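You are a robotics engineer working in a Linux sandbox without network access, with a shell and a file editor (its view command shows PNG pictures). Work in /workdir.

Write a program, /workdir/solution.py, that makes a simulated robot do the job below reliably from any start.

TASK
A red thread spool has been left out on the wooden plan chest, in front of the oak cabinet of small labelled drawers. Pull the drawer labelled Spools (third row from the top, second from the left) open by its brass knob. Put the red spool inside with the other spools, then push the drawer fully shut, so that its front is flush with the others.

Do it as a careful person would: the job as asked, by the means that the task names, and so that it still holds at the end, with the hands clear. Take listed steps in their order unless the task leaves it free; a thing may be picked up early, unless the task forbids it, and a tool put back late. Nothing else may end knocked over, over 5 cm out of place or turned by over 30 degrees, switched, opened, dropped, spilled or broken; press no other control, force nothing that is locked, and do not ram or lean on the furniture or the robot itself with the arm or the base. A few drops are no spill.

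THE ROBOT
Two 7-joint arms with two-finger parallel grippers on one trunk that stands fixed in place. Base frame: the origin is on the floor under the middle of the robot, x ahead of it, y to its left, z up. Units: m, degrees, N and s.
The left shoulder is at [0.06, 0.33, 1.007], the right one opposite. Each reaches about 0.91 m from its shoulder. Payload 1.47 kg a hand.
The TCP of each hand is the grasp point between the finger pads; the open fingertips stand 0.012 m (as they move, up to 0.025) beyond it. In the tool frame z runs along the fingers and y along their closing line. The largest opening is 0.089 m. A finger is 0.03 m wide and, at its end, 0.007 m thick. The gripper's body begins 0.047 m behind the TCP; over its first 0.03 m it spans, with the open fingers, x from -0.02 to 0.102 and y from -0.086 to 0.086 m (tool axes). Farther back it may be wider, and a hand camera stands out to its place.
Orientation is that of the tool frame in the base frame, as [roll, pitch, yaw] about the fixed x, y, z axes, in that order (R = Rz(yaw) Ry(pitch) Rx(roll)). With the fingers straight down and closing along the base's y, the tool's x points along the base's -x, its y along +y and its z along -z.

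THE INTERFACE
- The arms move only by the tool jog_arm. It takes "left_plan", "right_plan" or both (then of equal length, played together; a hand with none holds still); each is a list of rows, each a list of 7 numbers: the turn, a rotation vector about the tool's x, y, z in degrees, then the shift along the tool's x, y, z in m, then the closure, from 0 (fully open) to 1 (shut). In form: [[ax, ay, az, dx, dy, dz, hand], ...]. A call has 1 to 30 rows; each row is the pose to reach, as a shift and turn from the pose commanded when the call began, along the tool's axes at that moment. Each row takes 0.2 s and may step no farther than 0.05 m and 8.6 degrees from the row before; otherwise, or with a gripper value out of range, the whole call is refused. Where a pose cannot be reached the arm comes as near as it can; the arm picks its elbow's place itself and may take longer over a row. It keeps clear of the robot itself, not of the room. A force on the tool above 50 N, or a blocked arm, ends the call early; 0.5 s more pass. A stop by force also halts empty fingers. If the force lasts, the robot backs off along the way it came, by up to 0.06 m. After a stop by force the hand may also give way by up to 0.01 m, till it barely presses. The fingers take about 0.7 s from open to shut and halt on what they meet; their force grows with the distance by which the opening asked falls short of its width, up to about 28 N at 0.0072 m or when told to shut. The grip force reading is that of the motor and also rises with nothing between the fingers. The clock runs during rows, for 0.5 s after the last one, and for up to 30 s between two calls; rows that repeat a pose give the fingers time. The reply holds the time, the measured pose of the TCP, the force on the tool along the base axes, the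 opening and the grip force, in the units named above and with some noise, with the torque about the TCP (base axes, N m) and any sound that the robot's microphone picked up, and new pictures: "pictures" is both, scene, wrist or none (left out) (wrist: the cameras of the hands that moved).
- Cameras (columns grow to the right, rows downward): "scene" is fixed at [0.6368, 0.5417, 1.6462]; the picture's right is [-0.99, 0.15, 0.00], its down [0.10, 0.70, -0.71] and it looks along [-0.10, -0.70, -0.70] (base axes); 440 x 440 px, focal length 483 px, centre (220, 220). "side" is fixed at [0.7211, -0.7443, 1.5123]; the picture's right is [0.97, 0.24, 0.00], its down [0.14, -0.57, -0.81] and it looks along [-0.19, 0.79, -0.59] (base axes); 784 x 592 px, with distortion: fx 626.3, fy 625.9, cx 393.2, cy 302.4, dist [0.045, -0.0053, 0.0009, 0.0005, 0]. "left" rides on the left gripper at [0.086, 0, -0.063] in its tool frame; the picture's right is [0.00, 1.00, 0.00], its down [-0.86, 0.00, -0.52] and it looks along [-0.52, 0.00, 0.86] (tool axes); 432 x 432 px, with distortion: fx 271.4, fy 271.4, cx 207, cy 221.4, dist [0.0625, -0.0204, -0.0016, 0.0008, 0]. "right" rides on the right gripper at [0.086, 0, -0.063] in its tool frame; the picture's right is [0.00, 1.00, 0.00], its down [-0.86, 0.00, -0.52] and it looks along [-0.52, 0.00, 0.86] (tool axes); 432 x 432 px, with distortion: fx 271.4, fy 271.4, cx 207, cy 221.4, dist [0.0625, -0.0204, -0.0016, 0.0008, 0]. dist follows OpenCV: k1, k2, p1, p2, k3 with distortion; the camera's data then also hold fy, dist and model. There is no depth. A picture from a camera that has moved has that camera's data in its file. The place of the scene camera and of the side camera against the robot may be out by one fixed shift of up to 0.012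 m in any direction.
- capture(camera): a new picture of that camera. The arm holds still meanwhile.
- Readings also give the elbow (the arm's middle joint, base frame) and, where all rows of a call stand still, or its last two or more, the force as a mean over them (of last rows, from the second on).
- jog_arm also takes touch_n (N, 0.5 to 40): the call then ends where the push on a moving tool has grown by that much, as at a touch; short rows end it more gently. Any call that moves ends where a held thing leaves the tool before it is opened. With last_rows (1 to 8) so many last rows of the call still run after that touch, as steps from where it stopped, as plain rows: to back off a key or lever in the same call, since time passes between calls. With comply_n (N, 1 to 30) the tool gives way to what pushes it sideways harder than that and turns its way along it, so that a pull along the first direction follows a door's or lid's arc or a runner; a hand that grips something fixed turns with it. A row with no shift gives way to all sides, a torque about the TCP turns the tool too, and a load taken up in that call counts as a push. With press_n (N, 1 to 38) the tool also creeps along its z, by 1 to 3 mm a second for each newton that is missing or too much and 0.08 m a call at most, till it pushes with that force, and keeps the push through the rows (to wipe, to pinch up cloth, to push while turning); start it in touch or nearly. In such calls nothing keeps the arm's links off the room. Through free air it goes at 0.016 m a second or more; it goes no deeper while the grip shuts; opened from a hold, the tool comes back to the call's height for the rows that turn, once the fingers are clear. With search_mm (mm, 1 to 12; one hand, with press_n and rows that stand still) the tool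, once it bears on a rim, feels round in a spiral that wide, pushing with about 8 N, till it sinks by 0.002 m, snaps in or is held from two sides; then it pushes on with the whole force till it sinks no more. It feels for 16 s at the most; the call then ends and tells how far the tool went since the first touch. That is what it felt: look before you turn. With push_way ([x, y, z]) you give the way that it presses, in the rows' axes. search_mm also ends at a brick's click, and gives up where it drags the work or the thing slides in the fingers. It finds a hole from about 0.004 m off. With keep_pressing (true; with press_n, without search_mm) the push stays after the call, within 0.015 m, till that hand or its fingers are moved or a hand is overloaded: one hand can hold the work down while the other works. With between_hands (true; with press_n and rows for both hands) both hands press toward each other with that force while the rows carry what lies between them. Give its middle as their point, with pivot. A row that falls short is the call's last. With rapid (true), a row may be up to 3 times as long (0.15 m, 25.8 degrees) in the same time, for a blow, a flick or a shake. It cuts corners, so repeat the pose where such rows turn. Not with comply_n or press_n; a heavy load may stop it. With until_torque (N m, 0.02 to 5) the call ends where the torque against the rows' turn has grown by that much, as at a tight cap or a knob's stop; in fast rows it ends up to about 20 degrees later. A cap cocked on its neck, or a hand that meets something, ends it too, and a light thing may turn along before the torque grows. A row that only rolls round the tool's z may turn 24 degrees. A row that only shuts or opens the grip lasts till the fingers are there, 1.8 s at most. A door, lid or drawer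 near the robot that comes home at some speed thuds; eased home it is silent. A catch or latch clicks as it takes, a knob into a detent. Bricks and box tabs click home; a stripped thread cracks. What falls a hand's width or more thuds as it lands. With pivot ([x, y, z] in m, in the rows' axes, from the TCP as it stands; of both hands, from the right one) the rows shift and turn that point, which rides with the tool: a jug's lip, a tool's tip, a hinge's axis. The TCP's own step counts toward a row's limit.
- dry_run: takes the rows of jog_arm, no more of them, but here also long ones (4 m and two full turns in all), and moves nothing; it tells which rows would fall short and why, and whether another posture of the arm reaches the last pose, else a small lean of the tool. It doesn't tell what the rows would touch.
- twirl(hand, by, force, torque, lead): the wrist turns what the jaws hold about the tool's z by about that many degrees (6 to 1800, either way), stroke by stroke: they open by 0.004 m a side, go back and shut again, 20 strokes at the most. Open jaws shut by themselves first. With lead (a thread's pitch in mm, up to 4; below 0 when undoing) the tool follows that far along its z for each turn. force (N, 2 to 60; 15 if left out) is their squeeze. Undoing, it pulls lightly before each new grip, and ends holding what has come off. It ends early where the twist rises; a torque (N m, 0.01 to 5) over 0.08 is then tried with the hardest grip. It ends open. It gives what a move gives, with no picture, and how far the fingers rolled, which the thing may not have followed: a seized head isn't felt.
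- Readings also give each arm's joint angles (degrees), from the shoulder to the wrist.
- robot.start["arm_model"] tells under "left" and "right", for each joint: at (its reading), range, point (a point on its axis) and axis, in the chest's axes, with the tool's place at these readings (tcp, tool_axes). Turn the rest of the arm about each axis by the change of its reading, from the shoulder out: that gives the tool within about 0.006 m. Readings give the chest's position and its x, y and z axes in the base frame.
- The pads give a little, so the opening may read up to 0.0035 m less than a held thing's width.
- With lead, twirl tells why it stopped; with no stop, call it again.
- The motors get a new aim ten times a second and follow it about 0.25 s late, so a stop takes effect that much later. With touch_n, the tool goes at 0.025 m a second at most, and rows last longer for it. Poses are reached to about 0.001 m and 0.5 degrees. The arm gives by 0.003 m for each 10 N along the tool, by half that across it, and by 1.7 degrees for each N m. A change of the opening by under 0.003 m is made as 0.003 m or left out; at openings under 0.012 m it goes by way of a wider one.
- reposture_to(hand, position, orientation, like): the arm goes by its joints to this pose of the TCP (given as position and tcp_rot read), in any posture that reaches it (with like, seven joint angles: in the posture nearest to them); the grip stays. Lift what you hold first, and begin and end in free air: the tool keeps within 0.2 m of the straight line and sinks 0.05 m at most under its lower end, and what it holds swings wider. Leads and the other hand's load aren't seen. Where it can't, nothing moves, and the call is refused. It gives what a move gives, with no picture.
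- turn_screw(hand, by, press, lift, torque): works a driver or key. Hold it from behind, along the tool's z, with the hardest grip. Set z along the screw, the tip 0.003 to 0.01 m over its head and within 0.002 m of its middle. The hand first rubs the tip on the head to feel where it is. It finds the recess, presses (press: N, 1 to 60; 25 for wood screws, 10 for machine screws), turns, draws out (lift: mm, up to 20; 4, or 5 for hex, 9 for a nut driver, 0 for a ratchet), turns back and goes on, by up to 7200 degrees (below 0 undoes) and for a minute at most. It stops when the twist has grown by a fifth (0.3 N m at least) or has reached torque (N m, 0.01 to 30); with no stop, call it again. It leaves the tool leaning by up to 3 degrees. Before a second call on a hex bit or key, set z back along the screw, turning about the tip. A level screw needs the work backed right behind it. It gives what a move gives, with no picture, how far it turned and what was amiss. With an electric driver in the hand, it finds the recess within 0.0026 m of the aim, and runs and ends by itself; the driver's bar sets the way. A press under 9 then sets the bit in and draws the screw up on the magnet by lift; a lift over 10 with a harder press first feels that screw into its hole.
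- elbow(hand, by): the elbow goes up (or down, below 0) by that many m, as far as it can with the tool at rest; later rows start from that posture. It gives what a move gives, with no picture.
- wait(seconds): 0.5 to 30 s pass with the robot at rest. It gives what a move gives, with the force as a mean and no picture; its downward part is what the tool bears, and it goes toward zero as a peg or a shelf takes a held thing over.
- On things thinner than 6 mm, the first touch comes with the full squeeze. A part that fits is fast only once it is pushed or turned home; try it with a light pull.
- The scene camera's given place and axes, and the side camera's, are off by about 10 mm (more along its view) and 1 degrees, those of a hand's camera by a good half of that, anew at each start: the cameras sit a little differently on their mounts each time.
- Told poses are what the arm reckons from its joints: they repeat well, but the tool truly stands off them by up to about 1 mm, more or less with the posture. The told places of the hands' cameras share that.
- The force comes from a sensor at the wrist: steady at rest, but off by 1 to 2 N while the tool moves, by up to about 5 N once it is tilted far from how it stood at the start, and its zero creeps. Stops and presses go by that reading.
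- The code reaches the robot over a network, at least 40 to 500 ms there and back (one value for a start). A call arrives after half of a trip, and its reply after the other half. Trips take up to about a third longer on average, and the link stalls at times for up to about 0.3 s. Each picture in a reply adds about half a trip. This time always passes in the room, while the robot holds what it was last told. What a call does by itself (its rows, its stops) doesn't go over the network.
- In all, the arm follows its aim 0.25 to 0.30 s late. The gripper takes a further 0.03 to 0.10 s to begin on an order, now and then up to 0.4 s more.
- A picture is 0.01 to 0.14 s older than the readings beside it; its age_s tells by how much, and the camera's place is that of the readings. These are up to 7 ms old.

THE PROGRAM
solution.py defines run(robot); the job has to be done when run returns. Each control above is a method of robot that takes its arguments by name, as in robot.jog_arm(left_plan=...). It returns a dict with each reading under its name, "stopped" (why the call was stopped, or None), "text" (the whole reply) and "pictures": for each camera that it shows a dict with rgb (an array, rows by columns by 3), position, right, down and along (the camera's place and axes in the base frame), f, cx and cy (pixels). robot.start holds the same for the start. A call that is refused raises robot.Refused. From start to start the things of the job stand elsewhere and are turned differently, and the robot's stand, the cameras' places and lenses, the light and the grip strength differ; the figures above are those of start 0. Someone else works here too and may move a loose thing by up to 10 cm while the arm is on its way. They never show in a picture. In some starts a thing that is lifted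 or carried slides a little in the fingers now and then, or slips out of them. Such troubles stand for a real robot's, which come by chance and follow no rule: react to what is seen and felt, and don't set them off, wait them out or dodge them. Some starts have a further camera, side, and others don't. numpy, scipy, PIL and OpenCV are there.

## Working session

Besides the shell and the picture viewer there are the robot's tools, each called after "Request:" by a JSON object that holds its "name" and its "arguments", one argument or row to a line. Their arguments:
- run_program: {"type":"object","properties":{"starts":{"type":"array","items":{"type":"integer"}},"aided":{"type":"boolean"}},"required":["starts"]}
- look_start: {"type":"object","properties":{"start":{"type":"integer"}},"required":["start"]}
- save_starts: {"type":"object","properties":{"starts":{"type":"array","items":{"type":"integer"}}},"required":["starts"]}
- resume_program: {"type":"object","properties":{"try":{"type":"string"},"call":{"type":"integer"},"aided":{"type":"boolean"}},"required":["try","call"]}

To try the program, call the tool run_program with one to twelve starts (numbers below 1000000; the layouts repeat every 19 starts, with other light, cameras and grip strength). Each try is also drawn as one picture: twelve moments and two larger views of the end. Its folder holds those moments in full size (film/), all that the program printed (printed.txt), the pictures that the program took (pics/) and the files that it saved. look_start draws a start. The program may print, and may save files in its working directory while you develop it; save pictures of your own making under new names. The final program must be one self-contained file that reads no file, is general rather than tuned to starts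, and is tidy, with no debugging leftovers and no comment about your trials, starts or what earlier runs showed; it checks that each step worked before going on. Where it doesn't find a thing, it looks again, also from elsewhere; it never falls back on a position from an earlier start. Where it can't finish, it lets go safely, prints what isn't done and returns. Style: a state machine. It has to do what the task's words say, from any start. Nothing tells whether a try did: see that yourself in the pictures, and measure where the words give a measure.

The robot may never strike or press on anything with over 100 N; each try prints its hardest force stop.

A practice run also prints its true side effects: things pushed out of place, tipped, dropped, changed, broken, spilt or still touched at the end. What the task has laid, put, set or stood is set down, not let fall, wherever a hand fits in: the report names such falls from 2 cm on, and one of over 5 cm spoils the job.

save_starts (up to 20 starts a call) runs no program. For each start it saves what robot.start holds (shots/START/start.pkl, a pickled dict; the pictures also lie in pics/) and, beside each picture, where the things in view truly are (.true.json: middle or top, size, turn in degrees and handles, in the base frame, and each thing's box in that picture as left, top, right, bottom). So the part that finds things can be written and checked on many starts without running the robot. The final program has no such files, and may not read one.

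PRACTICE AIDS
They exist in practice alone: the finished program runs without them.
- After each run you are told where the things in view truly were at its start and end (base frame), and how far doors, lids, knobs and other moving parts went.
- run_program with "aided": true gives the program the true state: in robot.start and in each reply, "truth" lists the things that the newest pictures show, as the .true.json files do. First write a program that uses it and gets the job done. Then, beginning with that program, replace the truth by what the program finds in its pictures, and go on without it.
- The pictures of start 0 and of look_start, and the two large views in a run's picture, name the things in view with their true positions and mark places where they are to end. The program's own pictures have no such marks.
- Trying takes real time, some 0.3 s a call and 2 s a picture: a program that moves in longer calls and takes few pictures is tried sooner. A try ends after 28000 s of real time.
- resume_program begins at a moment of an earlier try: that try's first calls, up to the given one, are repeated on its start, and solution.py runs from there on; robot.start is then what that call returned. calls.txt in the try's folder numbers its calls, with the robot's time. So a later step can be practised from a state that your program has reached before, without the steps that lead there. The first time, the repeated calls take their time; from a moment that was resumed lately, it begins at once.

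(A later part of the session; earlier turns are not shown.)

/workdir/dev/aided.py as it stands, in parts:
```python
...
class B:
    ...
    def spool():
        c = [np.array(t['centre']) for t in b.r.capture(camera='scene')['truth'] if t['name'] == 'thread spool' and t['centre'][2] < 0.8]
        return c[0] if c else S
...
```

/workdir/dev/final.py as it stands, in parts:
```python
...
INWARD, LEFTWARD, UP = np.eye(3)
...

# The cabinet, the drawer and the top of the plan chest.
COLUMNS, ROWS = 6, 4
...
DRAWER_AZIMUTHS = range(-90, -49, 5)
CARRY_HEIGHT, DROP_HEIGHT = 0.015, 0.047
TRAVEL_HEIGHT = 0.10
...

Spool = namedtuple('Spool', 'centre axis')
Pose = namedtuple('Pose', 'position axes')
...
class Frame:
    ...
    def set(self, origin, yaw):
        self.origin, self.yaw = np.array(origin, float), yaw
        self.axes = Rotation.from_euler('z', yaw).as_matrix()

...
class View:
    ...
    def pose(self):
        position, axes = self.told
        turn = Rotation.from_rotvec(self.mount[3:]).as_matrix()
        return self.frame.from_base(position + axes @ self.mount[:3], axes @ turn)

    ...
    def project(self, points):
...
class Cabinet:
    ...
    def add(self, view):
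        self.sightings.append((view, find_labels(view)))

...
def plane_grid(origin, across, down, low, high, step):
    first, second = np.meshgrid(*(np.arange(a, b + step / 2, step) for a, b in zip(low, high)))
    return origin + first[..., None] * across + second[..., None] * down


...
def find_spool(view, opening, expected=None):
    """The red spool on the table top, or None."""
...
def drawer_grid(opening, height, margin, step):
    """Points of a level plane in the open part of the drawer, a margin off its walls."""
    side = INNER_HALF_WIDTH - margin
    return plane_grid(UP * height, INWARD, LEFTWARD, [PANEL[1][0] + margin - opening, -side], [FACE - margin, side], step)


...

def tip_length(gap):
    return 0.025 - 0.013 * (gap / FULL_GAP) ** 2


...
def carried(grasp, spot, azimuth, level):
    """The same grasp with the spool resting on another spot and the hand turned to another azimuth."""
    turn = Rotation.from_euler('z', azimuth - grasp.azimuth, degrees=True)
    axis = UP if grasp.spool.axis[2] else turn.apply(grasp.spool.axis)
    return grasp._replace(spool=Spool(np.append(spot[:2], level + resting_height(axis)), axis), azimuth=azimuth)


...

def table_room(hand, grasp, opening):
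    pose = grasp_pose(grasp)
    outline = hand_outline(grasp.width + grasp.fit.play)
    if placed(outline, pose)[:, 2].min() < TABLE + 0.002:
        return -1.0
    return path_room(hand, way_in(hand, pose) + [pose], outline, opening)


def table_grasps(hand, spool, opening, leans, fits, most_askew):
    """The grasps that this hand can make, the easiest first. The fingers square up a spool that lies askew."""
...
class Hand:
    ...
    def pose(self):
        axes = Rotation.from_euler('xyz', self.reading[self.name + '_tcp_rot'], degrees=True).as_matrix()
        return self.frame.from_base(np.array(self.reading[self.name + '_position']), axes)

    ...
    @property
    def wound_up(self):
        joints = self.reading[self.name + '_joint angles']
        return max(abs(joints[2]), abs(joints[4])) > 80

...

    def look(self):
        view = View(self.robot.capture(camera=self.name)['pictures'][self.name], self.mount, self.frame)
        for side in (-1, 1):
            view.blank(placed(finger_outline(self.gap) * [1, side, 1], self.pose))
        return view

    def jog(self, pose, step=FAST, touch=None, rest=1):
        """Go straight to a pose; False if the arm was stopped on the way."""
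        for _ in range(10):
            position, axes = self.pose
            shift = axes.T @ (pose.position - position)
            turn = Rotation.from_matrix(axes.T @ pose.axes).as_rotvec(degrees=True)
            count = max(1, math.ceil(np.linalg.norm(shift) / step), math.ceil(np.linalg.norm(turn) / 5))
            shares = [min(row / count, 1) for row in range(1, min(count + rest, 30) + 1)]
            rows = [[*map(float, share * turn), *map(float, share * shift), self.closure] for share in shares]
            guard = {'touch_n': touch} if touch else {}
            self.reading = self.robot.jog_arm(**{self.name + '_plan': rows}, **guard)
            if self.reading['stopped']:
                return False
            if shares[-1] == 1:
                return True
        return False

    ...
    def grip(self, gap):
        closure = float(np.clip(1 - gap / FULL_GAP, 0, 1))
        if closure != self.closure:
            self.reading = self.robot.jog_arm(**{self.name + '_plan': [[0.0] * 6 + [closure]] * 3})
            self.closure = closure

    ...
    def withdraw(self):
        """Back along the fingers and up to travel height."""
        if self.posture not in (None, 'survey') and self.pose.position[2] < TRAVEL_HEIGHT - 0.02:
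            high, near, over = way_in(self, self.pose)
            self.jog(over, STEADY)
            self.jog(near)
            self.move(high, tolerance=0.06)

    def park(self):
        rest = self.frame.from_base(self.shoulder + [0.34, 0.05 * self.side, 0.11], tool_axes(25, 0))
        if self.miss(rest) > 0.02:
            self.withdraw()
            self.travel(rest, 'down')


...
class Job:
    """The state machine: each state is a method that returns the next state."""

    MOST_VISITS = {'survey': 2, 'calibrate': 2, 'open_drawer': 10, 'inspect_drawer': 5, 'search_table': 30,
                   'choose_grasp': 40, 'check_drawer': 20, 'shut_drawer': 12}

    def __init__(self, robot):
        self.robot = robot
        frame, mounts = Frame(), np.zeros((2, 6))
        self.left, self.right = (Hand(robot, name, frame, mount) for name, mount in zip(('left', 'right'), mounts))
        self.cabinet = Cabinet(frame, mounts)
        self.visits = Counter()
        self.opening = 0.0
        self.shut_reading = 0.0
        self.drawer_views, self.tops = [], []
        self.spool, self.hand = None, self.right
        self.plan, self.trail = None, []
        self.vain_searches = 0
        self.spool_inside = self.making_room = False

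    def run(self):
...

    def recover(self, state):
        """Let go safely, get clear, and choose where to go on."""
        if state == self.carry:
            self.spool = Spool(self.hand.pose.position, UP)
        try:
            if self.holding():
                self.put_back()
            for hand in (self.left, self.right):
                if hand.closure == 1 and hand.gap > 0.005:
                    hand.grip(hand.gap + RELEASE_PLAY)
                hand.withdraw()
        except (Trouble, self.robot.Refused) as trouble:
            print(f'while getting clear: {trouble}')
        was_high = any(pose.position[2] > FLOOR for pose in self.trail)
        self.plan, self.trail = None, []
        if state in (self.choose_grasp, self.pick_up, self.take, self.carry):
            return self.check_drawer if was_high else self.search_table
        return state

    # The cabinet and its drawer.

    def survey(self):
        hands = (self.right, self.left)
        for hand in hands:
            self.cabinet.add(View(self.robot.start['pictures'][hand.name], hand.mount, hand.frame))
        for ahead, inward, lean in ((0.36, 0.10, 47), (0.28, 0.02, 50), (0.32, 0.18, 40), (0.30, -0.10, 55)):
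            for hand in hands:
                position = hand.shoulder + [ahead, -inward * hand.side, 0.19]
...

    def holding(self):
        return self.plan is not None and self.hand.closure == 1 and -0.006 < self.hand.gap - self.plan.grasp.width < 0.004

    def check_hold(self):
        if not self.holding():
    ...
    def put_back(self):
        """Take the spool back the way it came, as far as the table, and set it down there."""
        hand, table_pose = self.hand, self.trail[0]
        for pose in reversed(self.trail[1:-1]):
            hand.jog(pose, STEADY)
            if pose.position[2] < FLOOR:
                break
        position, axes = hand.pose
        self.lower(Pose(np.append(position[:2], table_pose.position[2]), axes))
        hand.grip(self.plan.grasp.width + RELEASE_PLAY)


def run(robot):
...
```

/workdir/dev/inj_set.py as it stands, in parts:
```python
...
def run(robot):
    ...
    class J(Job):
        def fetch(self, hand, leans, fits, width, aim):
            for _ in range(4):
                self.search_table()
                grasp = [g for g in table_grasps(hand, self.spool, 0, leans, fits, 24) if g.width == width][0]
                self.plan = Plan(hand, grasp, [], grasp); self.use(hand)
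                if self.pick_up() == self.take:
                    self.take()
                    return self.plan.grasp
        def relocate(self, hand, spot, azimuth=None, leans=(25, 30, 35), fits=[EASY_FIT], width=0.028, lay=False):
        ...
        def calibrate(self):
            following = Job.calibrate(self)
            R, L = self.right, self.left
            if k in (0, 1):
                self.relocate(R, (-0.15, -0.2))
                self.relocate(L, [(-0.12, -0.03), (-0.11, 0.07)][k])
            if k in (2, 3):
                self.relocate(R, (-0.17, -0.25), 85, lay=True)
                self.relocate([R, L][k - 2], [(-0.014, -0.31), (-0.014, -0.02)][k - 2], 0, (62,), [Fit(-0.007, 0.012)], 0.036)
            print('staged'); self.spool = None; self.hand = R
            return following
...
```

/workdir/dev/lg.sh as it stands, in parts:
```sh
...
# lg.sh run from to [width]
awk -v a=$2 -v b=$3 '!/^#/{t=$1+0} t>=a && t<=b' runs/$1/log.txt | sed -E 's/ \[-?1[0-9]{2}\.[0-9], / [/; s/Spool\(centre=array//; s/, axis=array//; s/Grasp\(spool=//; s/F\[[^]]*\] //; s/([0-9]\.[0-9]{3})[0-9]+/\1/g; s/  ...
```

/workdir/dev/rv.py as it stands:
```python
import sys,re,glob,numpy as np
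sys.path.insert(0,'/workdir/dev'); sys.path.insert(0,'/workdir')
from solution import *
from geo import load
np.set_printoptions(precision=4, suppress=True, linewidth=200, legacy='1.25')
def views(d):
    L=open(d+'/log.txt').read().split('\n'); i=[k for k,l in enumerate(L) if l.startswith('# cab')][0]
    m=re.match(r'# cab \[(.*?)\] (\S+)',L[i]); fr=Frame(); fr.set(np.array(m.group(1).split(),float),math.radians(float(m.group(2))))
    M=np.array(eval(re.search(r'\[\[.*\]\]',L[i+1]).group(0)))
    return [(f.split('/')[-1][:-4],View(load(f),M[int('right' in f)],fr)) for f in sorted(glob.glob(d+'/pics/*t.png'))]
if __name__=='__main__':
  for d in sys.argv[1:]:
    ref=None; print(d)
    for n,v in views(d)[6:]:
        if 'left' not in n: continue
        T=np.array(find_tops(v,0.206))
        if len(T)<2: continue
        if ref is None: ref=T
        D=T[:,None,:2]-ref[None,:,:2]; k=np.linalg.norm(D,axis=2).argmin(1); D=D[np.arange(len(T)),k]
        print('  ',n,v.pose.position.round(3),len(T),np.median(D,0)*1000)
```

```bash
cd /workdir && python3 - <<'E'
s=open('dev/final.py').read()
def rep(a,b,n=1):
    global s
    assert s.count(a)==n,(s.count(a),a)
    s=s.replace(a,b)
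def cut(a,b,new=''):
    global s
    i=s.index(a); j=s.index(b,i); s=s[:i]+new+s[j:]

cut("# The cabinet, the drawer and the top","Spool = namedtuple",
'''# Dimensions of the cabinet, its drawers and the top of the plan chest. A box is its lowest and highest corner.
COLUMNS, ROWS = 6, 4
SPOOLS_COLUMN, SPOOLS_ROW = 1, 2                # from the left and from the top, counted from 0
PITCH = np.array([0.155, 0.115])                # from one label to the next, across and up
LABEL_WIDTH = 0.0656
FACE = 0.0025                                   # the drawer fronts, just behind the labels
KNOB_TIP, KNOB_HEIGHT, KNOB_RADIUS = -0.026, -0.0415, 0.0105
PANEL = ([FACE, -0.07, -0.077], [FACE + 0.013, 0.07, 0.026])
INNER_HALF_WIDTH, WALL, FLOOR = 0.0615, 0.0055, -0.068
FULL_OPENING, FLUSH = 0.207, 0.002
TABLE = -0.203
TABLE_ZONE = ([-0.30, -0.78], [FACE, 0.26])

# Dimensions of a spool.
SPOOL_RADIUS, THREAD_RADIUS, SPOOL_LENGTH, FLANGE = 0.014, 0.012, 0.036, 0.003

# The robot.
FULL_GAP, PAD_HALF_WIDTH = 0.0888, 0.016
WRIST_BACK, WRIST_OFFSET, WRIST_RADIUS = 0.247, 0.076, 0.075
WRIST_NEAREST, WRIST_FARTHEST = 0.28, 0.638     # from the shoulder
POSTURES = {'survey': [46, -38, -7, 131, -44, 52, -124],
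            'down': [5, -20, 0, 125, 0, 50, 0],
            'forward': [10, -5, 0, 140, 0, -25, 0],
            'level': [43, 12, 0, 143, 51, -64, -20]}
FORWARD_LEAN = 45                               # beyond this lean the wrist bends the other way

# How the spool is carried.
FAST, STEADY, SLOW, CREEP = 0.035, 0.012, 0.005, 0.001          # m a row
CARRY_HEIGHT, DROP_HEIGHT, TRAVEL_HEIGHT = 0.015, 0.047, 0.10   # over the table, over the drawer's floor, of the hand
HANDOVER_SPOT = np.array([-0.15, -0.225])                       # where both hands reach
LIFT_SPOTS = [np.array(spot) for spot in itertools.product((-0.12, -0.15, -0.18), (-0.19, -0.21, -0.23, -0.25))]
BESIDE_DRAWER = np.array([-0.12, -0.15])
DRAWER_AZIMUTHS = range(-90, -49, 5)
RELEASE_PLAY = 0.006                                            # how far the fingers open among the other spools

''')
s=s.replace("DROP_HEIGHT","ENTRY_HEIGHT").replace("CARRY_HEIGHT, ENTRY_HEIGHT, TRAVEL_HEIGHT = 0.015, 0.047, 0.10   # over the table, over the drawer's floor, of the hand\n",
"CARRY_HEIGHT = 0.015                                            # of the spool over the table and the drawer's walls\n"
"ENTRY_HEIGHT = 0.047                                            # of the spool over the drawer's floor, before it sinks\n"
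"TRAVEL_HEIGHT = 0.10                                            # of the empty hand\n")
import re
s=re.sub(r'\bdrops\b','goals',s); s=re.sub(r'\bdrop\b','goal',s)
rep('''    side = INNER_HALF_WIDTH - margin
    return plane_grid(UP * height, INWARD, LEFTWARD, [PANEL[1][0] + margin - opening, -side], [FACE - margin, side], step)
''','''    low, high = np.array([PANEL[1][0] - opening, -INNER_HALF_WIDTH]), np.array([FACE, INNER_HALF_WIDTH])
    return plane_grid(UP * height, INWARD, LEFTWARD, low + margin, high - margin, step)
''')
rep('''    def holding(self):
        return self.plan is not None and self.hand.closure == 1 and -0.006 < self.hand.gap - self.plan.grasp.width < 0.004
''','''    def holding(self):
        hand = self.hand
        return self.plan is not None and hand.closure == 1 and -0.006 < hand.gap - self.plan.grasp.width < 0.004
''')
rep("def jog(self, pose, step=FAST, touch=None, rest=1):","def jog(self, pose, step=FAST, touch=None):")
rep("min(count + rest, 30)","min(count + 1, 30)")
rep('''    def wound_up(self):
''','''    def wound_up(self):
        """Whether upper arm or forearm has rolled far from its usual place."""
''')
rep('''    def look(self):
''','''    def look(self):
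        """A new picture, without the hand's own fingers."""
''')
rep('''    def park(self):
''','''    def park(self):
        """Out of the other hand's way, in front of the shoulder."""
''')

cut("    def recover(self, state):","    # The cabinet and its drawer.",
'''    def recover(self, state):
        """Let go safely, get clear, and choose where to go on."""
        set_down = self.holding() and self.put_back()
        if state == self.carry:
            self.spool = Spool(self.hand.pose.position, UP)
        for hand in (self.left, self.right):
            try:
                if hand.closure == 1 and hand.gap > 0.005:
                    hand.grip(hand.gap + RELEASE_PLAY)
                hand.withdraw()
            except (Trouble, self.robot.Refused) as trouble:
                print(f'while getting clear: {trouble}')
        neared_drawer = any(pose.position[2] > FLOOR for pose in self.trail)
        self.plan, self.trail = None, []
        if state not in (self.choose_grasp, self.pick_up, self.take, self.carry):
            return state
        if not neared_drawer:
            return self.search_table
        return self.inspect_drawer if set_down else self.check_drawer

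''')
rep('''        """Take the spool back the way it came, as far as the table, and set it down there."""''',
    '''        """Take the spool back the way it came and set it down on the table; False if it was lost on the way."""''')
rep('''        hand.grip(self.plan.grasp.width + RELEASE_PLAY)

''','''        kept = self.holding()
        hand.grip(self.plan.grasp.width + RELEASE_PLAY)
        return kept

''')
for name,doc in {
 'survey':'Look at the cabinet with both hands, from one place after another, until it is located.',
 'open_drawer':'Pull the drawer out by its knob, and come back to this state to see how far it has come.',
 'shut_drawer':'Push on the knob with shut fingers, and come back to this state to see whether the front is flush.',
 'search_table':'Look for the red spool, first where it was last known, then all along the table.',
 'choose_grasp':'If no hand can get at the spool, the drawer is shut for a while to make room.',
 'take':'Go down around the spool and shut the fingers on it.',
 'carry':'Follow the route and set the spool down at its end: in the drawer, or on the table for the left hand.'}.items():
    rep(f"    def {name}(self):\n",f'    def {name}(self):\n        """{doc}"""\n')
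rep('''def tip_length(gap):
''','''def tip_length(gap):
    """How far the fingertips stand beyond the TCP."""
''')
rep('''def table_room(hand, grasp, opening):
''','''def table_room(hand, grasp, opening):
    """The least room on the way to a grasp on the table."""
''')
rep("        self.spool_inside = self.making_room = False\n","        self.spool_inside = self.making_room = False\n")
rep('''        self.opening = 0.0
        self.shut_reading = 0.0
        self.drawer_views, self.tops = [], []
        self.spool, self.hand = None, self.right
        self.plan, self.trail = None, []
''','''        self.opening = 0.0
        self.shut_reading = 0.0                     # what measure_opening gives for the shut drawer
        self.drawer_views, self.tops = [], []       # the drawer before the red spool is put in
        self.spool, self.hand = None, self.right
        self.plan, self.trail = None, []            # trail: the poses through which the spool has been carried
''')
open('dev/final.py','w').write(s)
E
awk 'length>120{print FILENAME":"FNR": "length}' dev/final.py; python3 - <<'E'
import ast,re,collections
s=open('/workdir/dev/final.py').read(); t=ast.parse(s)
words=collections.Counter(re.findall(r'\w+',s))
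names=set()
for n in ast.walk(t):
    if isinstance(n,(ast.FunctionDef,ast.ClassDef)): names.add(n.name)
    if isinstance(n,ast.Name) and isinstance(n.ctx,ast.Store): names.add(n.id)
    if isinstance(n,ast.alias): names.add(n.asname or n.name)
    if isinstance(n,ast.arg): names.add(n.arg)
print('used once:',[n for n in names if words[n]<2])
for f in ast.walk(t):
    if isinstance(f,ast.FunctionDef):
        st={n.id for n in ast.walk(f) if isinstance(n,ast.Name) and isinstance(n.ctx,ast.Store)}|{a.arg for a in f.args.args}
        ld={n.id for n in ast.walk(f) if isinstance(n,ast.Name) and isinstance(n.ctx,ast.Load)}
        if st-ld-{'_','self'}: print(f.name,st-ld)
E
grep -n "goal" dev/final.py | cut -c1-150
```

```text
used once: []
60:Plan = namedtuple('Plan', 'hand grasp route goal')
562:def low_route(hand, grasp, goal, opening):
564:    start, last = grasp_pose(grasp), shifted(grasp_pose(goal), CARRY_HEIGHT * UP)
584:        goal = carried(grasp, HANDOVER_SPOT, azimuth, TABLE)
585:        askew = wrap(azimuth_of(goal.spool.axis) - taker.azimuth_to(HANDOVER_SPOT), 180)
586:        if ((goal.spool.axis[2] or abs(askew) < most_askew) and abs(azimuth - grasp.azimuth) < 170
587:                and table_room(hand, goal, opening) > 0.008):
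588:            route = low_route(hand, grasp, goal, opening)
590:                return Plan(hand, grasp, route, goal)
603:        goal = carried(grasp, spot, azimuth, FLOOR)
604:        pose = grasp_pose(goal)
609:                best, most = goal, room
618:def plan_put_in(hand, grasp, goal, opening):
622:    over = [grasp_pose(beside), over_walls(goal)]
634:                    return Plan(hand, grasp, route + over + [shifted(grasp_pose(goal), ENTRY_HEIGHT * UP)], goal)
1009:            goals = {}
1012:                    if grasp.lean not in goals:
1013:                        goals[grasp.lean] = find_gap(self.left, grasp, self.opening, self.tops)
1014:                    if goals[grasp.lean] is not None:
1015:                        yield plan_put_in(self.left, grasp, goals[grasp.lean], self.opening)
1021:                if plan is not None and not alike(plan.goal.spool, self.spool, 0.01):
1079:        hand, _, route, goal = self.plan
1085:        rest = grasp_pose(goal)
1090:        hand.grip(goal.width + RELEASE_PLAY)
1091:        if goal.spool.centre[2] > FLOOR:
1093:            hand.move(over_walls(goal), STEADY)
1094:            hand.move(shifted(over_walls(goal), 0.04 * UP - 0.04 * INWARD))
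1097:        hand.grip(goal.width + goal.fit.play)
1098:        self.plan, self.trail, self.spool = None, [], goal.spool
```

```bash
cd /workdir && cat > dev/logh.py <<'E'


# ---- practice harness: logging
LOG = []
def note(*words): LOG.append('# ' + ' '.join(map(str, words)))
def _hook():
    g = globals()
    def line(h, tag):
        r, n = h.reading, h.name
        LOG.append(f"{r['time_s']:.1f} {tag} {n} {np.round(h.pose.position, 4)} {r[n + '_tcp_rot']} F{r[n + '_wrist_force']} g{h.gap} "
                   f"q{np.round(r[n + '_joint angles']).astype(int)} ez{r[n + '_elbow'][2]:.2f} {(r['stopped'] or '')[:150]} {'SHORT' if 'reach' in r['text'] else ''}")
    def wrap_hand(name):
        f = getattr(Hand, name)
        def w(self, *a, **k):
            before = self.reading; r = f(self, *a, **k)
            if self.reading is not before: line(self, name[:4])
            return r
        setattr(Hand, name, w)
    for name in ('jog', 'grip', 'reposture'): wrap_hand(name)
    def wrap_state(name):
        f = getattr(Job, name)
        def w(self, *a, **k):
            note(name, *([self.plan.grasp] if name == 'pick_up' else [])); r = f(self, *a, **k)
            if name == 'face_drawer': note('opening', self.opening)
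            if name == 'lower': note('above', r)
            if name == 'take': G = self.plan.grasp; print(self.hand.name[0], 'took', G.spool.centre.round(3), 'up' if G.spool.axis[2] else 'LYING', 'az', round(G.azimuth), 'lean', G.lean, tuple(G.fit))
            if name == 'calibrate':
                c = self.cabinet; note('cab', c.frame.origin.round(4), round(math.degrees(c.frame.yaw), 2)); note(c.mounts.round(4).tolist())
            return r
        w.__name__ = name; setattr(Job, name, w)
    for name in 'survey calibrate open_drawer face_drawer inspect_drawer check_drawer shut_drawer search_table choose_grasp pick_up take carry lower put_back recover'.split(): wrap_state(name)
    ms, fs, ft, rg, last = match_spool, find_spool, find_tops, red_gain, [0]
    def m(*a): r = ms(*a); last[0] = r[0]; return r
    def f(*a): last[0] = 0; r = fs(*a); note('seen', r, last[0]); return r
    def t(*a): r = ft(*a); note('tops', len(r), []); return r
    def red(*a): r = rg(*a); note('red', r); return r
    g.update(match_spool=m, find_spool=f, find_tops=t, red_gain=red)
_hook()
def run(robot):
    np.set_printoptions(precision=4, suppress=True, linewidth=200, legacy='1.25')
    try:
        Job(robot).run()
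    finally:
        open('log.txt', 'w').write('\n'.join(LOG))
E
python3 - <<'E'
p='/workdir/dev/inj_set.py'; s=open(p).read()
s=s.replace("grasp = [g for g in table_grasps(hand, self.spool, 0, leans, fits, 24) if g.width == width][0]",
"grasp = [g for L in (leans, (55,)) for g in table_grasps(hand, self.spool, 0, L, fits, 24) if g.width == width][0]")
s=s.replace("""            if k in (2, 3):
""","""            if k in (2, 3):
                self.relocate(R, (-0.15, -0.3))
""")
s=s.replace("[(-0.014, -0.31), (-0.014, -0.02)][k - 2]","[(-0.014, -0.31), (-0.014, -0.155)][k - 2]")
open(p,'w').write(s)
E
cat dev/final.py dev/logh.py dev/inj_set.py > solution.py && python3 -c "import solution"
```

```text
(no output)
```

Request:
{"name": "run_program", "arguments": {
  "starts": [302,313,314,318,319],
  "aided": true
}}

```text
start 302: the program ran to its end; ended at 799 s after 481 calls; force stops 0; side effects: none; picture: runs/013_start302/film.png
truly, at the start (base frame, m): spools drawer middle [0.933, 0.173, 0.897], slid to 0.0 (shut 0.0, open 0.21); thread spool middle [0.719, -0.15, 0.758], turned 0.0 degrees
truly, at the end (base frame, m): spools drawer middle [0.933, 0.173, 0.897], slid to -0.0 (shut 0.0, open 0.21); thread spool middle [0.919, 0.136, 0.888], turned 5.0 degrees; bunch of keys middle [0.659, 0.33, 0.743], turned 30.0 degrees; chalk drawer middle [0.933, 0.173, 1.012], slid to 0.0 (shut 0.0, open 0.21); slides drawer middle [0.933, 0.173, 1.127], slid to 0.0 (shut 0.0, open 0.21); stamps drawer middle [0.933, 0.327, 1.012], slid to 0.0 (shut 0.0, open 0.21); bulbs drawer middle [0.933, 0.018, 1.012], slid to 0.0 (shut 0.0, open 0.21); coins drawer middle [0.933, 0.327, 1.127], slid to 0.0 (shut 0.0, open 0.21); keys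 drawer middle [0.933, 0.018, 1.127], slid to 0.0 (shut 0.0, open 0.21); corks drawer middle [0.933, 0.327, 0.897], slid to 0.0 (shut 0.0, open 0.21); clips drawer middle [0.933, 0.018, 0.897], slid to 0.0 (shut 0.0, open 0.21); pebbles drawer middle [0.933, 0.173, 0.782], slid to 0.0 (shut 0.0, open 0.21); bag with stamps middle [0.63, -0.42, 0.74], its own corners [[0.559, -0.489, 0.74], [0.708, -0.481, 0.74], [0.701, -0.351, 0.74], [0.552, -0.359, 0.74]], 100% lying open
truly, parts that move: spools drawer slides from 0 (shut) to 210 (open) mm: 0 at the start, 0 to 206.5 on the way, -0 at the end; chalk drawer slides from 0 (shut) to 210 (open) mm: 0 at the start, 0 to 0 on the way, 0 at the end; bulbs drawer slides from 0 (shut) to 210 (open) mm: 0 at the start, 0 to 0 on the way, 0 at the end; clips drawer slides from 0 (shut) to 210 (open) mm: 0 at the start, 0 to 0 on the way, 0 at the end; stamps drawer slides from 0 (shut) to 210 (open) mm: 0 at the start, 0 to 0 on the way, 0 at the end; corks drawer slides from 0 (shut) to 210 (open) mm: 0 at the start, 0 to 0 on the way, 0 at the end; slides drawer slides from 0 (shut) to 210 (open) mm: 0 at the start, 0 to 0 on the way, 0 at the end; pebbles drawer slides from 0 (shut) to 210 (open) mm: 0 at the start, 0 to 0 on the way, 0 at the end
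r took [-0.038 -0.371 -0.185] up az 10 lean 55 (0.004, 0.03)
r took [-0.148 -0.301 -0.185] up az 18 lean 25 (0.004, 0.03)
r took [-0.153 -0.258 -0.189] LYING az -3 lean 62 (-0.007, 0.012)
staged
r took [-0.016 -0.311 -0.189] LYING az 0 lean 62 (0.004, 0.03)
l took [-0.148 -0.224 -0.189] LYING az -33 lean 30 (0.004, 0.03)
carry: the left hand was stopped: stopped in row 7 (left hand): the held thing left the tool; the commanded pose is now the measured one
take: the fingers did not get the spool
take: the fingers did not get the spool
take: the fingers did not get the spool
take: the fingers did not get the spool
take: the fingers did not get the spool
take: the fingers did not get the spool
take: the fingers did not get the spool
take: the fingers did not get the spool
take: the fingers did not get the spool
take: the fingers did not get the spool
take: the fingers did not get the spool
take: the fingers did not get the spool
take: the fingers did not get the spool
take: the fingers did not get the spool
take: the fingers did not get the spool
take: the fingers did not get the spool
r took [-0.056 -0.163 -0.189] LYING az 48 lean 62 (0.004, 0.03)
l took [-0.145 -0.219 -0.189] LYING az -33 lean 30 (0.004, 0.03)
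Done: the red spool is in the Spools drawer, and the drawer is shut.

start 313: the program crashed; ended at 126 s after 72 calls; force stops 0; side effects: none; picture: runs/013_start313/film.png
truly, at the start (base frame, m): spools drawer middle [0.983, 0.173, 0.897], slid to 0.0 (shut 0.0, open 0.21); thread spool middle [0.781, -0.15, 0.758], turned 0.0 degrees
truly, at the end (base frame, m): spools drawer middle [0.983, 0.173, 0.897], slid to 0.0 (shut 0.0, open 0.21); thread spool middle [0.706, -0.086, 0.753], turned -11.0 degrees; bag with stamps middle [0.68, -0.42, 0.74], its own corners [[0.609, -0.489, 0.74], [0.758, -0.481, 0.74], [0.751, -0.351, 0.74], [0.602, -0.359, 0.74]], 100% lying open
truly, parts that move: spools drawer slides from 0 (shut) to 210 (open) mm: 0 at the start, 0 to 0 on the way, 0 at the end; chalk drawer slides from 0 (shut) to 210 (open) mm: 0 at the start, 0 to 0 on the way, 0 at the end; corks drawer slides from 0 (shut) to 210 (open) mm: 0 at the start, 0 to 0 on the way, 0 at the end; clips drawer slides from 0 (shut) to 210 (open) mm: 0 at the start, 0 to 0 on the way, 0 at the end; stamps drawer slides from 0 (shut) to 210 (open) mm: 0 at the start, 0 to 0 on the way, 0 at the end; bulbs drawer slides from 0 (shut) to 210 (open) mm: 0 at the start, 0 to 0 on the way, 0 at the end; pebbles drawer slides from 0 (shut) to 210 (open) mm: 0 at the start, 0 to 0 on the way, 0 at the end; slides drawer slides from 0 (shut) to 210 (open) mm: 0 at the start, 0 to 0 on the way, 0 at the end
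r took [-0.093 -0.32  -0.185] up az 14 lean 30 (0.004, 0.03)
r took [-0.151 -0.3   -0.185] up az 17 lean 25 (0.004, 0.03)
calibrate: the right hand does not reach its aim
Traceback (most recent call last):
  File "solution.py", line 1253, in run
    J(robot).run()
    ~~~~~~~~~~~~^^
  File "solution.py", line 813, in run
    state = state()
  File "solution.py", line 1218, in calibrate
    self.relocate(R, (-0.15, -0.3))
    ~~~~~~~~~~~~~^^^^^^^^^^^^^^^^^^
  File "solution.py", line 1198, in relocate
    grasp = self.fetch(hand, leans, fits, width, spot)
  File "solution.py", line 1192, in fetch
    grasp = [g for L in (leans, (55,)) for g in table_grasps(hand, self.spool, 0, L, fits, 24) if g.width == width][0]
            ~~~~~~~~~~~~~~~~~~~~~~~~~~~~~~~~~~~~~~~~~~~~~~~~~~~~~~~~~~~~~~~~~~~~~~~~~~~~~~~~~~~~~~~~~~~~~~~~~~~~~~~^^^
IndexError: list index out of range

start 314: the program ran to its end; ended at 270 s after 138 calls; force stops 0; side effects: none; picture: runs/013_start314/film.png
truly, at the start (base frame, m): spools drawer middle [0.933, 0.073, 0.897], slid to 0.0 (shut 0.0, open 0.21); thread spool middle [0.74, -0.25, 0.758], turned 0.0 degrees
truly, at the end (base frame, m): spools drawer middle [0.933, 0.073, 0.897], slid to -0.0 (shut 0.0, open 0.21); thread spool middle [0.919, 0.038, 0.893], turned -56.0 degrees; bunch of keys middle [0.68, 0.23, 0.743], turned 30.0 degrees; chalk drawer middle [0.933, 0.073, 1.012], slid to 0.0 (shut 0.0, open 0.21); slides drawer middle [0.933, 0.073, 1.127], slid to 0.0 (shut 0.0, open 0.21); stamps drawer middle [0.933, 0.228, 1.012], slid to 0.0 (shut 0.0, open 0.21); bulbs drawer middle [0.933, -0.082, 1.012], slid to 0.0 (shut 0.0, open 0.21); coins drawer middle [0.933, 0.228, 1.127], slid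 to 0.0 (shut 0.0, open 0.21); keys drawer middle [0.933, -0.082, 1.127], slid to 0.0 (shut 0.0, open 0.21); corks drawer middle [0.933, 0.228, 0.897], slid to 0.0 (shut 0.0, open 0.21); clips drawer middle [0.933, -0.082, 0.897], slid to 0.0 (shut 0.0, open 0.21); pebbles drawer middle [0.933, 0.073, 0.782], slid to 0.0 (shut 0.0, open 0.21)
truly, parts that move: spools drawer slides from 0 (shut) to 210 (open) mm: 0 at the start, 0 to 207.2 on the way, -0 at the end; chalk drawer slides from 0 (shut) to 210 (open) mm: 0 at the start, 0 to 0 on the way, 0 at the end; corks drawer slides from 0 (shut) to 210 (open) mm: 0 at the start, 0 to 0 on the way, 0 at the end; stamps drawer slides from 0 (shut) to 210 (open) mm: 0 at the start, 0 to 0 on the way, 0 at the end; clips drawer slides from 0 (shut) to 210 (open) mm: 0 at the start, 0 to 0 on the way, 0 at the end; pebbles drawer slides from 0 (shut) to 210 (open) mm: 0 at the start, 0 to 0 on the way, 0 at the end; bulbs drawer slides from 0 (shut) to 210 (open) mm: 0 at the start, 0 to 0 on the way, 0 at the end; slides drawer slides from 0 (shut) to 210 (open) mm: 0 at the start, 0 to 0 on the way, 0 at the end
staged
r took [-0.112 -0.399 -0.185] up az 0 lean 25 (0.004, 0.03)
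l took [-0.149 -0.223 -0.185] up az -18 lean 30 (0.004, 0.03)
carry: something is in the way under the spool
l took [-0.15  -0.189 -0.185] up az -16 lean 30 (0.004, 0.03)
Done: the red spool is in the Spools drawer, and the drawer is shut.

start 318: the program ran to its end; ended at 796 s after 463 calls; force stops 0; side effects: none; picture: runs/013_start318/film.png
truly, at the start (base frame, m): spools drawer middle [0.933, 0.073, 0.897], slid to 0.0 (shut 0.0, open 0.21); thread spool middle [0.679, -0.25, 0.758], turned 0.0 degrees
truly, at the end (base frame, m): spools drawer middle [0.933, 0.073, 0.897], slid to 0.0 (shut 0.0, open 0.21); thread spool middle [0.92, 0.039, 0.893], turned -35.0 degrees; bunch of keys middle [0.619, 0.23, 0.743], turned 30.0 degrees; chalk drawer middle [0.933, 0.073, 1.012], slid to 0.0 (shut 0.0, open 0.21); slides drawer middle [0.933, 0.073, 1.127], slid to 0.0 (shut 0.0, open 0.21); bulbs drawer middle [0.933, -0.082, 1.012], slid to 0.0 (shut 0.0, open 0.21); stamps drawer middle [0.933, 0.228, 1.012], slid to 0.0 (shut 0.0, open 0.21); keys drawer middle [0.933, -0.082, 1.127], slid to 0.0 (shut 0.0, open 0.21); coins drawer middle [0.933, 0.228, 1.127], slid to 0.0 (shut 0.0, open 0.21); clips drawer middle [0.933, -0.082, 0.897], slid to 0.0 (shut 0.0, open 0.21); corks drawer middle [0.933, 0.228, 0.897], slid to 0.0 (shut 0.0, open 0.21); pebbles drawer middle [0.933, 0.073, 0.782], slid to 0.0 (shut 0.0, open 0.21)
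truly, parts that move: spools drawer slides from 0 (shut) to 210 (open) mm: 0 at the start, 0 to 206.4 on the way, 0 at the end; chalk drawer slides from 0 (shut) to 210 (open) mm: 0 at the start, 0 to 0 on the way, 0 at the end; corks drawer slides from 0 (shut) to 210 (open) mm: 0 at the start, 0 to 0 on the way, 0 at the end; stamps drawer slides from 0 (shut) to 210 (open) mm: 0 at the start, 0 to 0 on the way, 0 at the end; clips drawer slides from 0 (shut) to 210 (open) mm: 0 at the start, 0 to 0 on the way, 0 at the end; bulbs drawer slides from 0 (shut) to 210 (open) mm: 0 at the start, 0 to 0 on the way, 0 at the end; pebbles drawer slides from 0 (shut) to 210 (open) mm: 0 at the start, 0 to 0 on the way, 0 at the end; slides drawer slides from 0 (shut) to 210 (open) mm: 0 at the start, 0 to 0 on the way, 0 at the end
staged
r took [-0.144 -0.32  -0.185] up az 7 lean 25 (0.004, 0.03)
l took [-0.15  -0.225 -0.185] up az -18 lean 30 (0.004, 0.03)
carry: the spool has slipped out of the fingers
r took [-0.024 -0.292 -0.185] up az -22 lean 62 (-0.002, 0.03)
l took [-0.151 -0.226 -0.185] up az -29 lean 30 (0.004, 0.03)
Done: the red spool is in the Spools drawer, and the drawer is shut.

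start 319: the program ran to its end; ended at 211 s after 119 calls; force stops 0; side effects: none; picture: runs/013_start319/film.png
truly, at the start (base frame, m): spools drawer middle [0.933, 0.173, 0.897], slid to 0.0 (shut 0.0, open 0.21); thread spool middle [0.703, -0.15, 0.758], turned 0.0 degrees
truly, at the end (base frame, m): spools drawer middle [0.933, 0.173, 0.897], slid to -0.0 (shut 0.0, open 0.21); thread spool middle [0.919, 0.137, 0.888], turned 5.0 degrees; bunch of keys middle [0.643, 0.33, 0.743], turned 30.0 degrees; chalk drawer middle [0.933, 0.173, 1.012], slid to 0.0 (shut 0.0, open 0.21); slides drawer middle [0.933, 0.173, 1.127], slid to 0.0 (shut 0.0, open 0.21); bulbs drawer middle [0.933, 0.018, 1.012], slid to 0.0 (shut 0.0, open 0.21); stamps drawer middle [0.933, 0.327, 1.012], slid to 0.0 (shut 0.0, open 0.21); keys drawer middle [0.933, 0.018, 1.127], slid to 0.0 (shut 0.0, open 0.21); coins drawer middle [0.933, 0.327, 1.127], slid to 0.0 (shut 0.0, open 0.21); clips drawer middle [0.933, 0.018, 0.897], slid to 0.0 (shut 0.0, open 0.21); corks drawer middle [0.933, 0.327, 0.897], slid to 0.0 (shut 0.0, open 0.21); pebbles drawer middle [0.933, 0.173, 0.782], slid to 0.0 (shut 0.0, open 0.21); bag with stamps middle [0.63, -0.42, 0.74], its own corners [[0.559, -0.489, 0.74], [0.708, -0.481, 0.74], [0.701, -0.351, 0.74], [0.552, -0.359, 0.74]], 100% lying open
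truly, parts that move: spools drawer slides from 0 (shut) to 210 (open) mm: 0 at the start, 0 to 206 on the way, -0 at the end; chalk drawer slides from 0 (shut) to 210 (open) mm: 0 at the start, 0 to 0 on the way, 0 at the end; corks drawer slides from 0 (shut) to 210 (open) mm: 0 at the start, 0 to 0 on the way, 0 at the end; stamps drawer slides from 0 (shut) to 210 (open) mm: 0 at the start, 0 to 0 on the way, 0 at the end; clips drawer slides from 0 (shut) to 210 (open) mm: 0 at the start, 0 to 0 on the way, 0 at the end; bulbs drawer slides from 0 (shut) to 210 (open) mm: 0 at the start, 0 to 0 on the way, 0 at the end; pebbles drawer slides from 0 (shut) to 210 (open) mm: 0 at the start, 0 to 0 on the way, 0 at the end; slides drawer slides from 0 (shut) to 210 (open) mm: 0 at the start, 0 to 0 on the way, 0 at the end
staged
l took [-0.121 -0.321 -0.185] up az -37 lean 30 (0.004, 0.03)
carry: the spool has slipped out of the fingers
l took [-0.182 -0.127 -0.189] LYING az -21 lean 55 (0.004, 0.03)
l took [-0.15  -0.227 -0.189] LYING az -36 lean 30 (0.004, 0.03)
Done: the red spool is in the Spools drawer, and the drawer is shut.
```

```bash
cd /workdir; awk '/held thing/{f=1} f' runs/013_start302/log.txt | sed -E 's/ \[-?1[0-9]{2}\.[0-9], / [/; s/Spool\(centre=array//; s/, axis=array//; s/Grasp\(spool=//; s/ +/ /g; s/q\[[^]]*\] ez[0-9.]+//' | grep -E "^#|grip" | grep -v "^# \(recover\|choose\|search\|tops\|red\)" | cut -c1-150 | head -48
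```

```text
# check_drawer
273.8 grip left [-0.2192 0.0504 0.1324] [-30.3, -51.6] F[-0.2, 0.1, -0.3] g0.0885  
# truth [-0.0787 -0.1419 -0.1901] yaw 91.0 tilt 90
# truth [-0.0787 -0.1419 -0.1901] yaw 91.0 tilt 90
# truth [-0.0787 -0.1419 -0.1901] yaw 91.0 tilt 90
# seen None 0.6445631980895996
283.1 grip right [-0.425 -0.552 0.174] [-25.3, -0.3] F[0.8, 0.2, -0.1] g0.0889  
# truth [-0.0787 -0.1419 -0.1901] yaw 91.0 tilt 90
# seen ([-0.0808, -0.1451, -0.189 ])([ 0.9986, -0.0523, 0. ])) 0.9498432278633118
# pick_up ([-0.0808, -0.1451, -0.189 ])([ 0.891, -0.454, 0. ])), azimuth=63.0, lean=30, width=0.036, fit=Fit(depth=0.004, play=0.03))
290.3 grip right [-0.1575 -0.2945 0.1003] [-30.1, 63.4] F[0.9, -1.6, 0.0] g0.0659  
# truth [-0.0787 -0.1419 -0.1901] yaw 91.0 tilt 90
# seen ([-0.0785, -0.1429, -0.189 ])([1., 0., 0.])) 0.797365665435791
# truth [-0.0787 -0.1419 -0.1901] yaw 91.0 tilt 90
# seen ([-0.0777, -0.1428, -0.189 ])([0.9986, 0.0523, 0. ])) 0.7841048836708069
# take
298.9 grip right [-0.0808 -0.1503 -0.1707] [-30.1, 62.9] F[1.0, -1.5, 0.2] g0.0441  
300.3 grip right [-0.0808 -0.1503 -0.1707] [-30.1, 62.9] F[0.7, -1.2, -0.1] g0.0495  
307.0 grip right [-0.1552 -0.2914 0.1 ] [-30.2, 62.9] F[0.9, -1.3, -0.1] g0.0889  
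# truth [-0.0757 -0.1439 -0.1901] yaw 88.0 tilt 90
# seen ([-0.0772, -0.1457, -0.189 ])([ 0.9945, -0.1045, 0. ])) 0.9091919660568237
# pick_up ([-0.0772, -0.1457, -0.189 ])([ 0.866, -0.5 , 0. ])), azimuth=60.00000000000001, lean=25, width=0.036, fit=Fit(depth=0.004, play=0.03))
313.7 grip right [-0.1566 -0.2838 0.1005] [-25.1, 59.9] F[0.8, -1.2, 0.0] g0.0655  
# truth [-0.0757 -0.1439 -0.1901] yaw 88.0 tilt 90
# seen ([-0.0763, -0.1445, -0.189 ])([ 0.9986, -0.0523, 0. ])) 0.7916224598884583
# truth [-0.0757 -0.1439 -0.1901] yaw 88.0 tilt 90
# seen ([-0.0757, -0.144 , -0.189 ])([ 0.9986, -0.0523, 0. ])) 0.7566033601760864
# take
322.5 grip right [-0.0785 -0.149 -0.1711] [-25.1, 60.2] F[0.2, -1.4, 2.8] g0.0441  
323.9 grip right [-0.0785 -0.1488 -0.1722] [-25.1, 60.2] F[1.0, -0.9, -0.2] g0.0499  
330.5 grip right [-0.1544 -0.2803 0.1001] [-25.1, 60.2] F[1.1, -1.2, 0.1] g0.0889  
# truth [-0.0747 -0.1449 -0.1901] yaw 87.0 tilt 90
# seen ([-0.0764, -0.1463, -0.189 ])([ 0.9945, -0.1045, 0. ])) 0.9051586985588074
# pick_up ([-0.0764, -0.1463, -0.189 ])([ 0.866, -0.5 , 0. ])), azimuth=60.0, lean=25, width=0.036, fit=Fit(depth=0.004, play=0.03))
337.2 grip right [-0.1553 -0.2829 0.0995] [-25.0, 60.1] F[0.9, -1.3, 0.2] g0.0659  
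# truth [-0.0747 -0.1449 -0.1901] yaw 87.0 tilt 90
# seen ([-0.0753, -0.146 , -0.189 ])([ 0.9945, -0.1045, 0. ])) 0.8234308958053589
# truth [-0.0747 -0.1449 -0.1901] yaw 87.0 tilt 90
# seen ([-0.0747, -0.1449, -0.189 ])([ 0.9986, -0.0523, 0. ])) 0.7675495147705078
# take
345.8 grip right [-0.0769 -0.1492 -0.1717] [-25.2, 60.0] F[0.9, -1.3, 2.0] g0.0441  
347.2 grip right [-0.0772 -0.1493 -0.1722] [-25.2, 60.0] F[0.5, -1.1, 0.0] g0.0495  
353.8 grip right [-0.1534 -0.281 0.1007] [-25.2, 60.0] F[1.0, -1.1, 0.0] g0.0889  
# truth [-0.0737 -0.1459 -0.1901] yaw 86.0 tilt 90
# seen ([-0.0753, -0.147 , -0.189 ])([-0.9877, 0.1564, 0. ])) 0.8968241214752197
# pick_up ([-0.0753, -0.147 , -0.189 ])([-0.8387, 0.5446, 0. ])), azimuth=56.99999999999995, lean=25, width=0.036, fit=Fit(depth=0.004, play=0.03))
360.3 grip right [-0.1607 -0.2796 0.1002] [-24.8, 57.3] F[1.0, -0.9, -0.4] g0.0655  
# truth [-0.0737 -0.1459 -0.1901] yaw 86.0 tilt 90
```

```bash
cd /workdir && awk '/# recover/{f=1} f' runs/013_start318/log.txt | sed -E 's/ \[-?1[0-9]{2}\.[0-9], / [/; s/Spool\(centre=array//; s/, axis=array//; s/Grasp\(spool=//; s/ +/ /g; s/q\[[^]]*\] ez[0-9.]+//' | grep -E "^#" | grep -v "^# \(recover\|choose\|tops\|red\)" | cut -c1-150 | head -40
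```

```text
# check_drawer
# truth [-0.0266 -0.2925 -0.184 ] yaw -14.0 tilt 0
# truth [-0.0266 -0.2925 -0.184 ] yaw -14.0 tilt 0
# truth [-0.0266 -0.2925 -0.184 ] yaw -14.0 tilt 0
# search_table
# truth [-0.0266 -0.2925 -0.184 ] yaw -14.0 tilt 0
# seen ([-0.0266, -0.2938, -0.185 ])([0., 0., 1.])) 0.8279041647911072
# pick_up ([-0.0266, -0.2938, -0.185 ])([0., 0., 1.])), azimuth=-21.780974904680996, lean=62, width=0.028, fit=Fit(depth=-0.002, play=0.03))
# truth [-0.0266 -0.2925 -0.184 ] yaw -14.0 tilt 0
# seen ([-0.0299, -0.2903, -0.189 ])([0.3584, 0.9336, 0. ])) 0.6884012222290039
# pick_up ([-0.0299, -0.2903, -0.189 ])([0.3584, 0.9336, 0. ])), azimuth=-20.99999999999999, lean=55, width=0.036, fit=Fit(depth=0.004, play=0.03))
# truth [-0.0266 -0.2925 -0.184 ] yaw -14.0 tilt 0
# seen ([-0.0245, -0.292 , -0.185 ])([0., 0., 1.])) 0.7256550788879395
# pick_up ([-0.0245, -0.292 , -0.185 ])([0., 0., 1.])), azimuth=-21.66775375049473, lean=62, width=0.028, fit=Fit(depth=-0.002, play=0.03))
# truth [-0.0266 -0.2925 -0.184 ] yaw -14.0 tilt 0
# seen None 0.6761796474456787
# search_table
# truth [-0.0266 -0.2925 -0.184 ] yaw -14.0 tilt 0
# seen ([-0.0254, -0.2911, -0.185 ])([0., 0., 1.])) 0.8581246733665466
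# pick_up ([-0.0254, -0.2911, -0.185 ])([0., 0., 1.])), azimuth=-21.58665009933383, lean=62, width=0.028, fit=Fit(depth=-0.002, play=0.03))
# truth [-0.0266 -0.2925 -0.184 ] yaw -14.0 tilt 0
# seen ([-0.0297, -0.2898, -0.189 ])([0.3584, 0.9336, 0. ])) 0.6818190217018127
# pick_up ([-0.0297, -0.2898, -0.189 ])([0.3584, 0.9336, 0. ])), azimuth=-20.999999999999996, lean=55, width=0.036, fit=Fit(depth=0.004, play=0.03))
# truth [-0.0266 -0.2925 -0.184 ] yaw -14.0 tilt 0
# seen ([-0.0237, -0.2923, -0.185 ])([0., 0., 1.])) 0.7228580713272095
# pick_up ([-0.0237, -0.2923, -0.185 ])([0., 0., 1.])), azimuth=-21.701328933770213, lean=62, width=0.028, fit=Fit(depth=-0.002, play=0.03))
# truth [-0.0266 -0.2925 -0.184 ] yaw -14.0 tilt 0
# seen None 0.6738454699516296
# search_table
# truth [-0.0266 -0.2925 -0.184 ] yaw -14.0 tilt 0
# seen ([-0.0254, -0.2911, -0.185 ])([0., 0., 1.])) 0.8581844568252563
# pick_up ([-0.0254, -0.2911, -0.185 ])([0., 0., 1.])), azimuth=-21.58783304965524, lean=62, width=0.028, fit=Fit(depth=-0.002, play=0.03))
# truth [-0.0266 -0.2925 -0.184 ] yaw -14.0 tilt 0
# seen ([-0.0301, -0.2911, -0.189 ])([0.3584, 0.9336, 0. ])) 0.6801666021347046
# pick_up ([-0.0301, -0.2911, -0.189 ])([0.3584, 0.9336, 0. ])), azimuth=-21.0, lean=55, width=0.036, fit=Fit(depth=0.004, play=0.03))
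# truth [-0.0266 -0.2925 -0.184 ] yaw -14.0 tilt 0
# seen ([-0.0237, -0.2923, -0.185 ])([0., 0., 1.])) 0.7202560305595398
# pick_up ([-0.0237, -0.2923, -0.185 ])([0., 0., 1.])), azimuth=-21.70086724667277, lean=62, width=0.028, fit=Fit(depth=-0.002, play=0.03))
# truth [-0.0266 -0.2925 -0.184 ] yaw -14.0 tilt 0
# seen None 0.6732935905456543
```

```bash
cd /workdir && cat > dev/v318.py <<'E'
from rv import *
V=views('runs/013_start318'); T=np.array([-0.0266,-0.2925,-0.185]); ims=[]; k=0
for n,v in V:
    if 'right' not in n or int(n[:3])<95: continue
    sp=find_spool(v,0.206); k+=1
    if k>8 and k<len([1 for m,_ in V if 'right' in m and int(m[:3])>=95])-3: continue
    u=v.project(T).astype(int); 
    if len(ims)<12:
        im=cv2.resize(cv2.getRectSubPix(v.rgb[:,:,::-1].copy(),(110,110),tuple(map(float,u))),(220,220),interpolation=cv2.INTER_CUBIC); cv2.putText(im,n,(3,14),0,0.5,(0,255,0)); ims.append(im)
        print(n,v.pose.position.round(3),sp and (sp.centre.round(3),sp.axis.round(1)))
while len(ims)%6: ims.append(ims[0]*0)
cv2.imwrite('pics/v318.png',np.vstack([np.hstack(ims[i:i+6]) for i in range(0,len(ims),6)]))
E
cp dev/final.py solution.py; PYTHONPATH=$PYTHONPATH:dev python3 dev/v318.py
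```

```text
111_right [-0.198 -0.223 -0.018] (array([-0.03 , -0.29 , -0.189]), array([0.4, 0.9, 0. ]))
120_right [-0.176 -0.232 -0.007] (array([-0.024, -0.292, -0.185]), array([0., 0., 1.]))
130_right [-0.196 -0.221 -0.018] None
138_right [-0.219 -0.319  0.203] (array([-0.025, -0.291, -0.185]), array([0., 0., 1.]))
144_right [-0.197 -0.221 -0.018] (array([-0.03 , -0.29 , -0.189]), array([0.4, 0.9, 0. ]))
153_right [-0.176 -0.231 -0.007] (array([-0.024, -0.292, -0.185]), array([0., 0., 1.]))
162_right [-0.195 -0.222 -0.018] None
170_right [-0.218 -0.318  0.203] (array([-0.025, -0.291, -0.185]), array([0., 0., 1.]))
441_right [-0.196 -0.221 -0.019] None
449_right [-0.175 -0.233 -0.007] (array([-0.024, -0.292, -0.185]), array([0., 0., 1.]))
458_right [-0.194 -0.222 -0.018] (array([-0.024, -0.292, -0.185]), array([0., 0., 1.]))
460_right [-0.094 -0.261 -0.044] (array([-0.025, -0.292, -0.185]), array([0., 0., 1.]))
```

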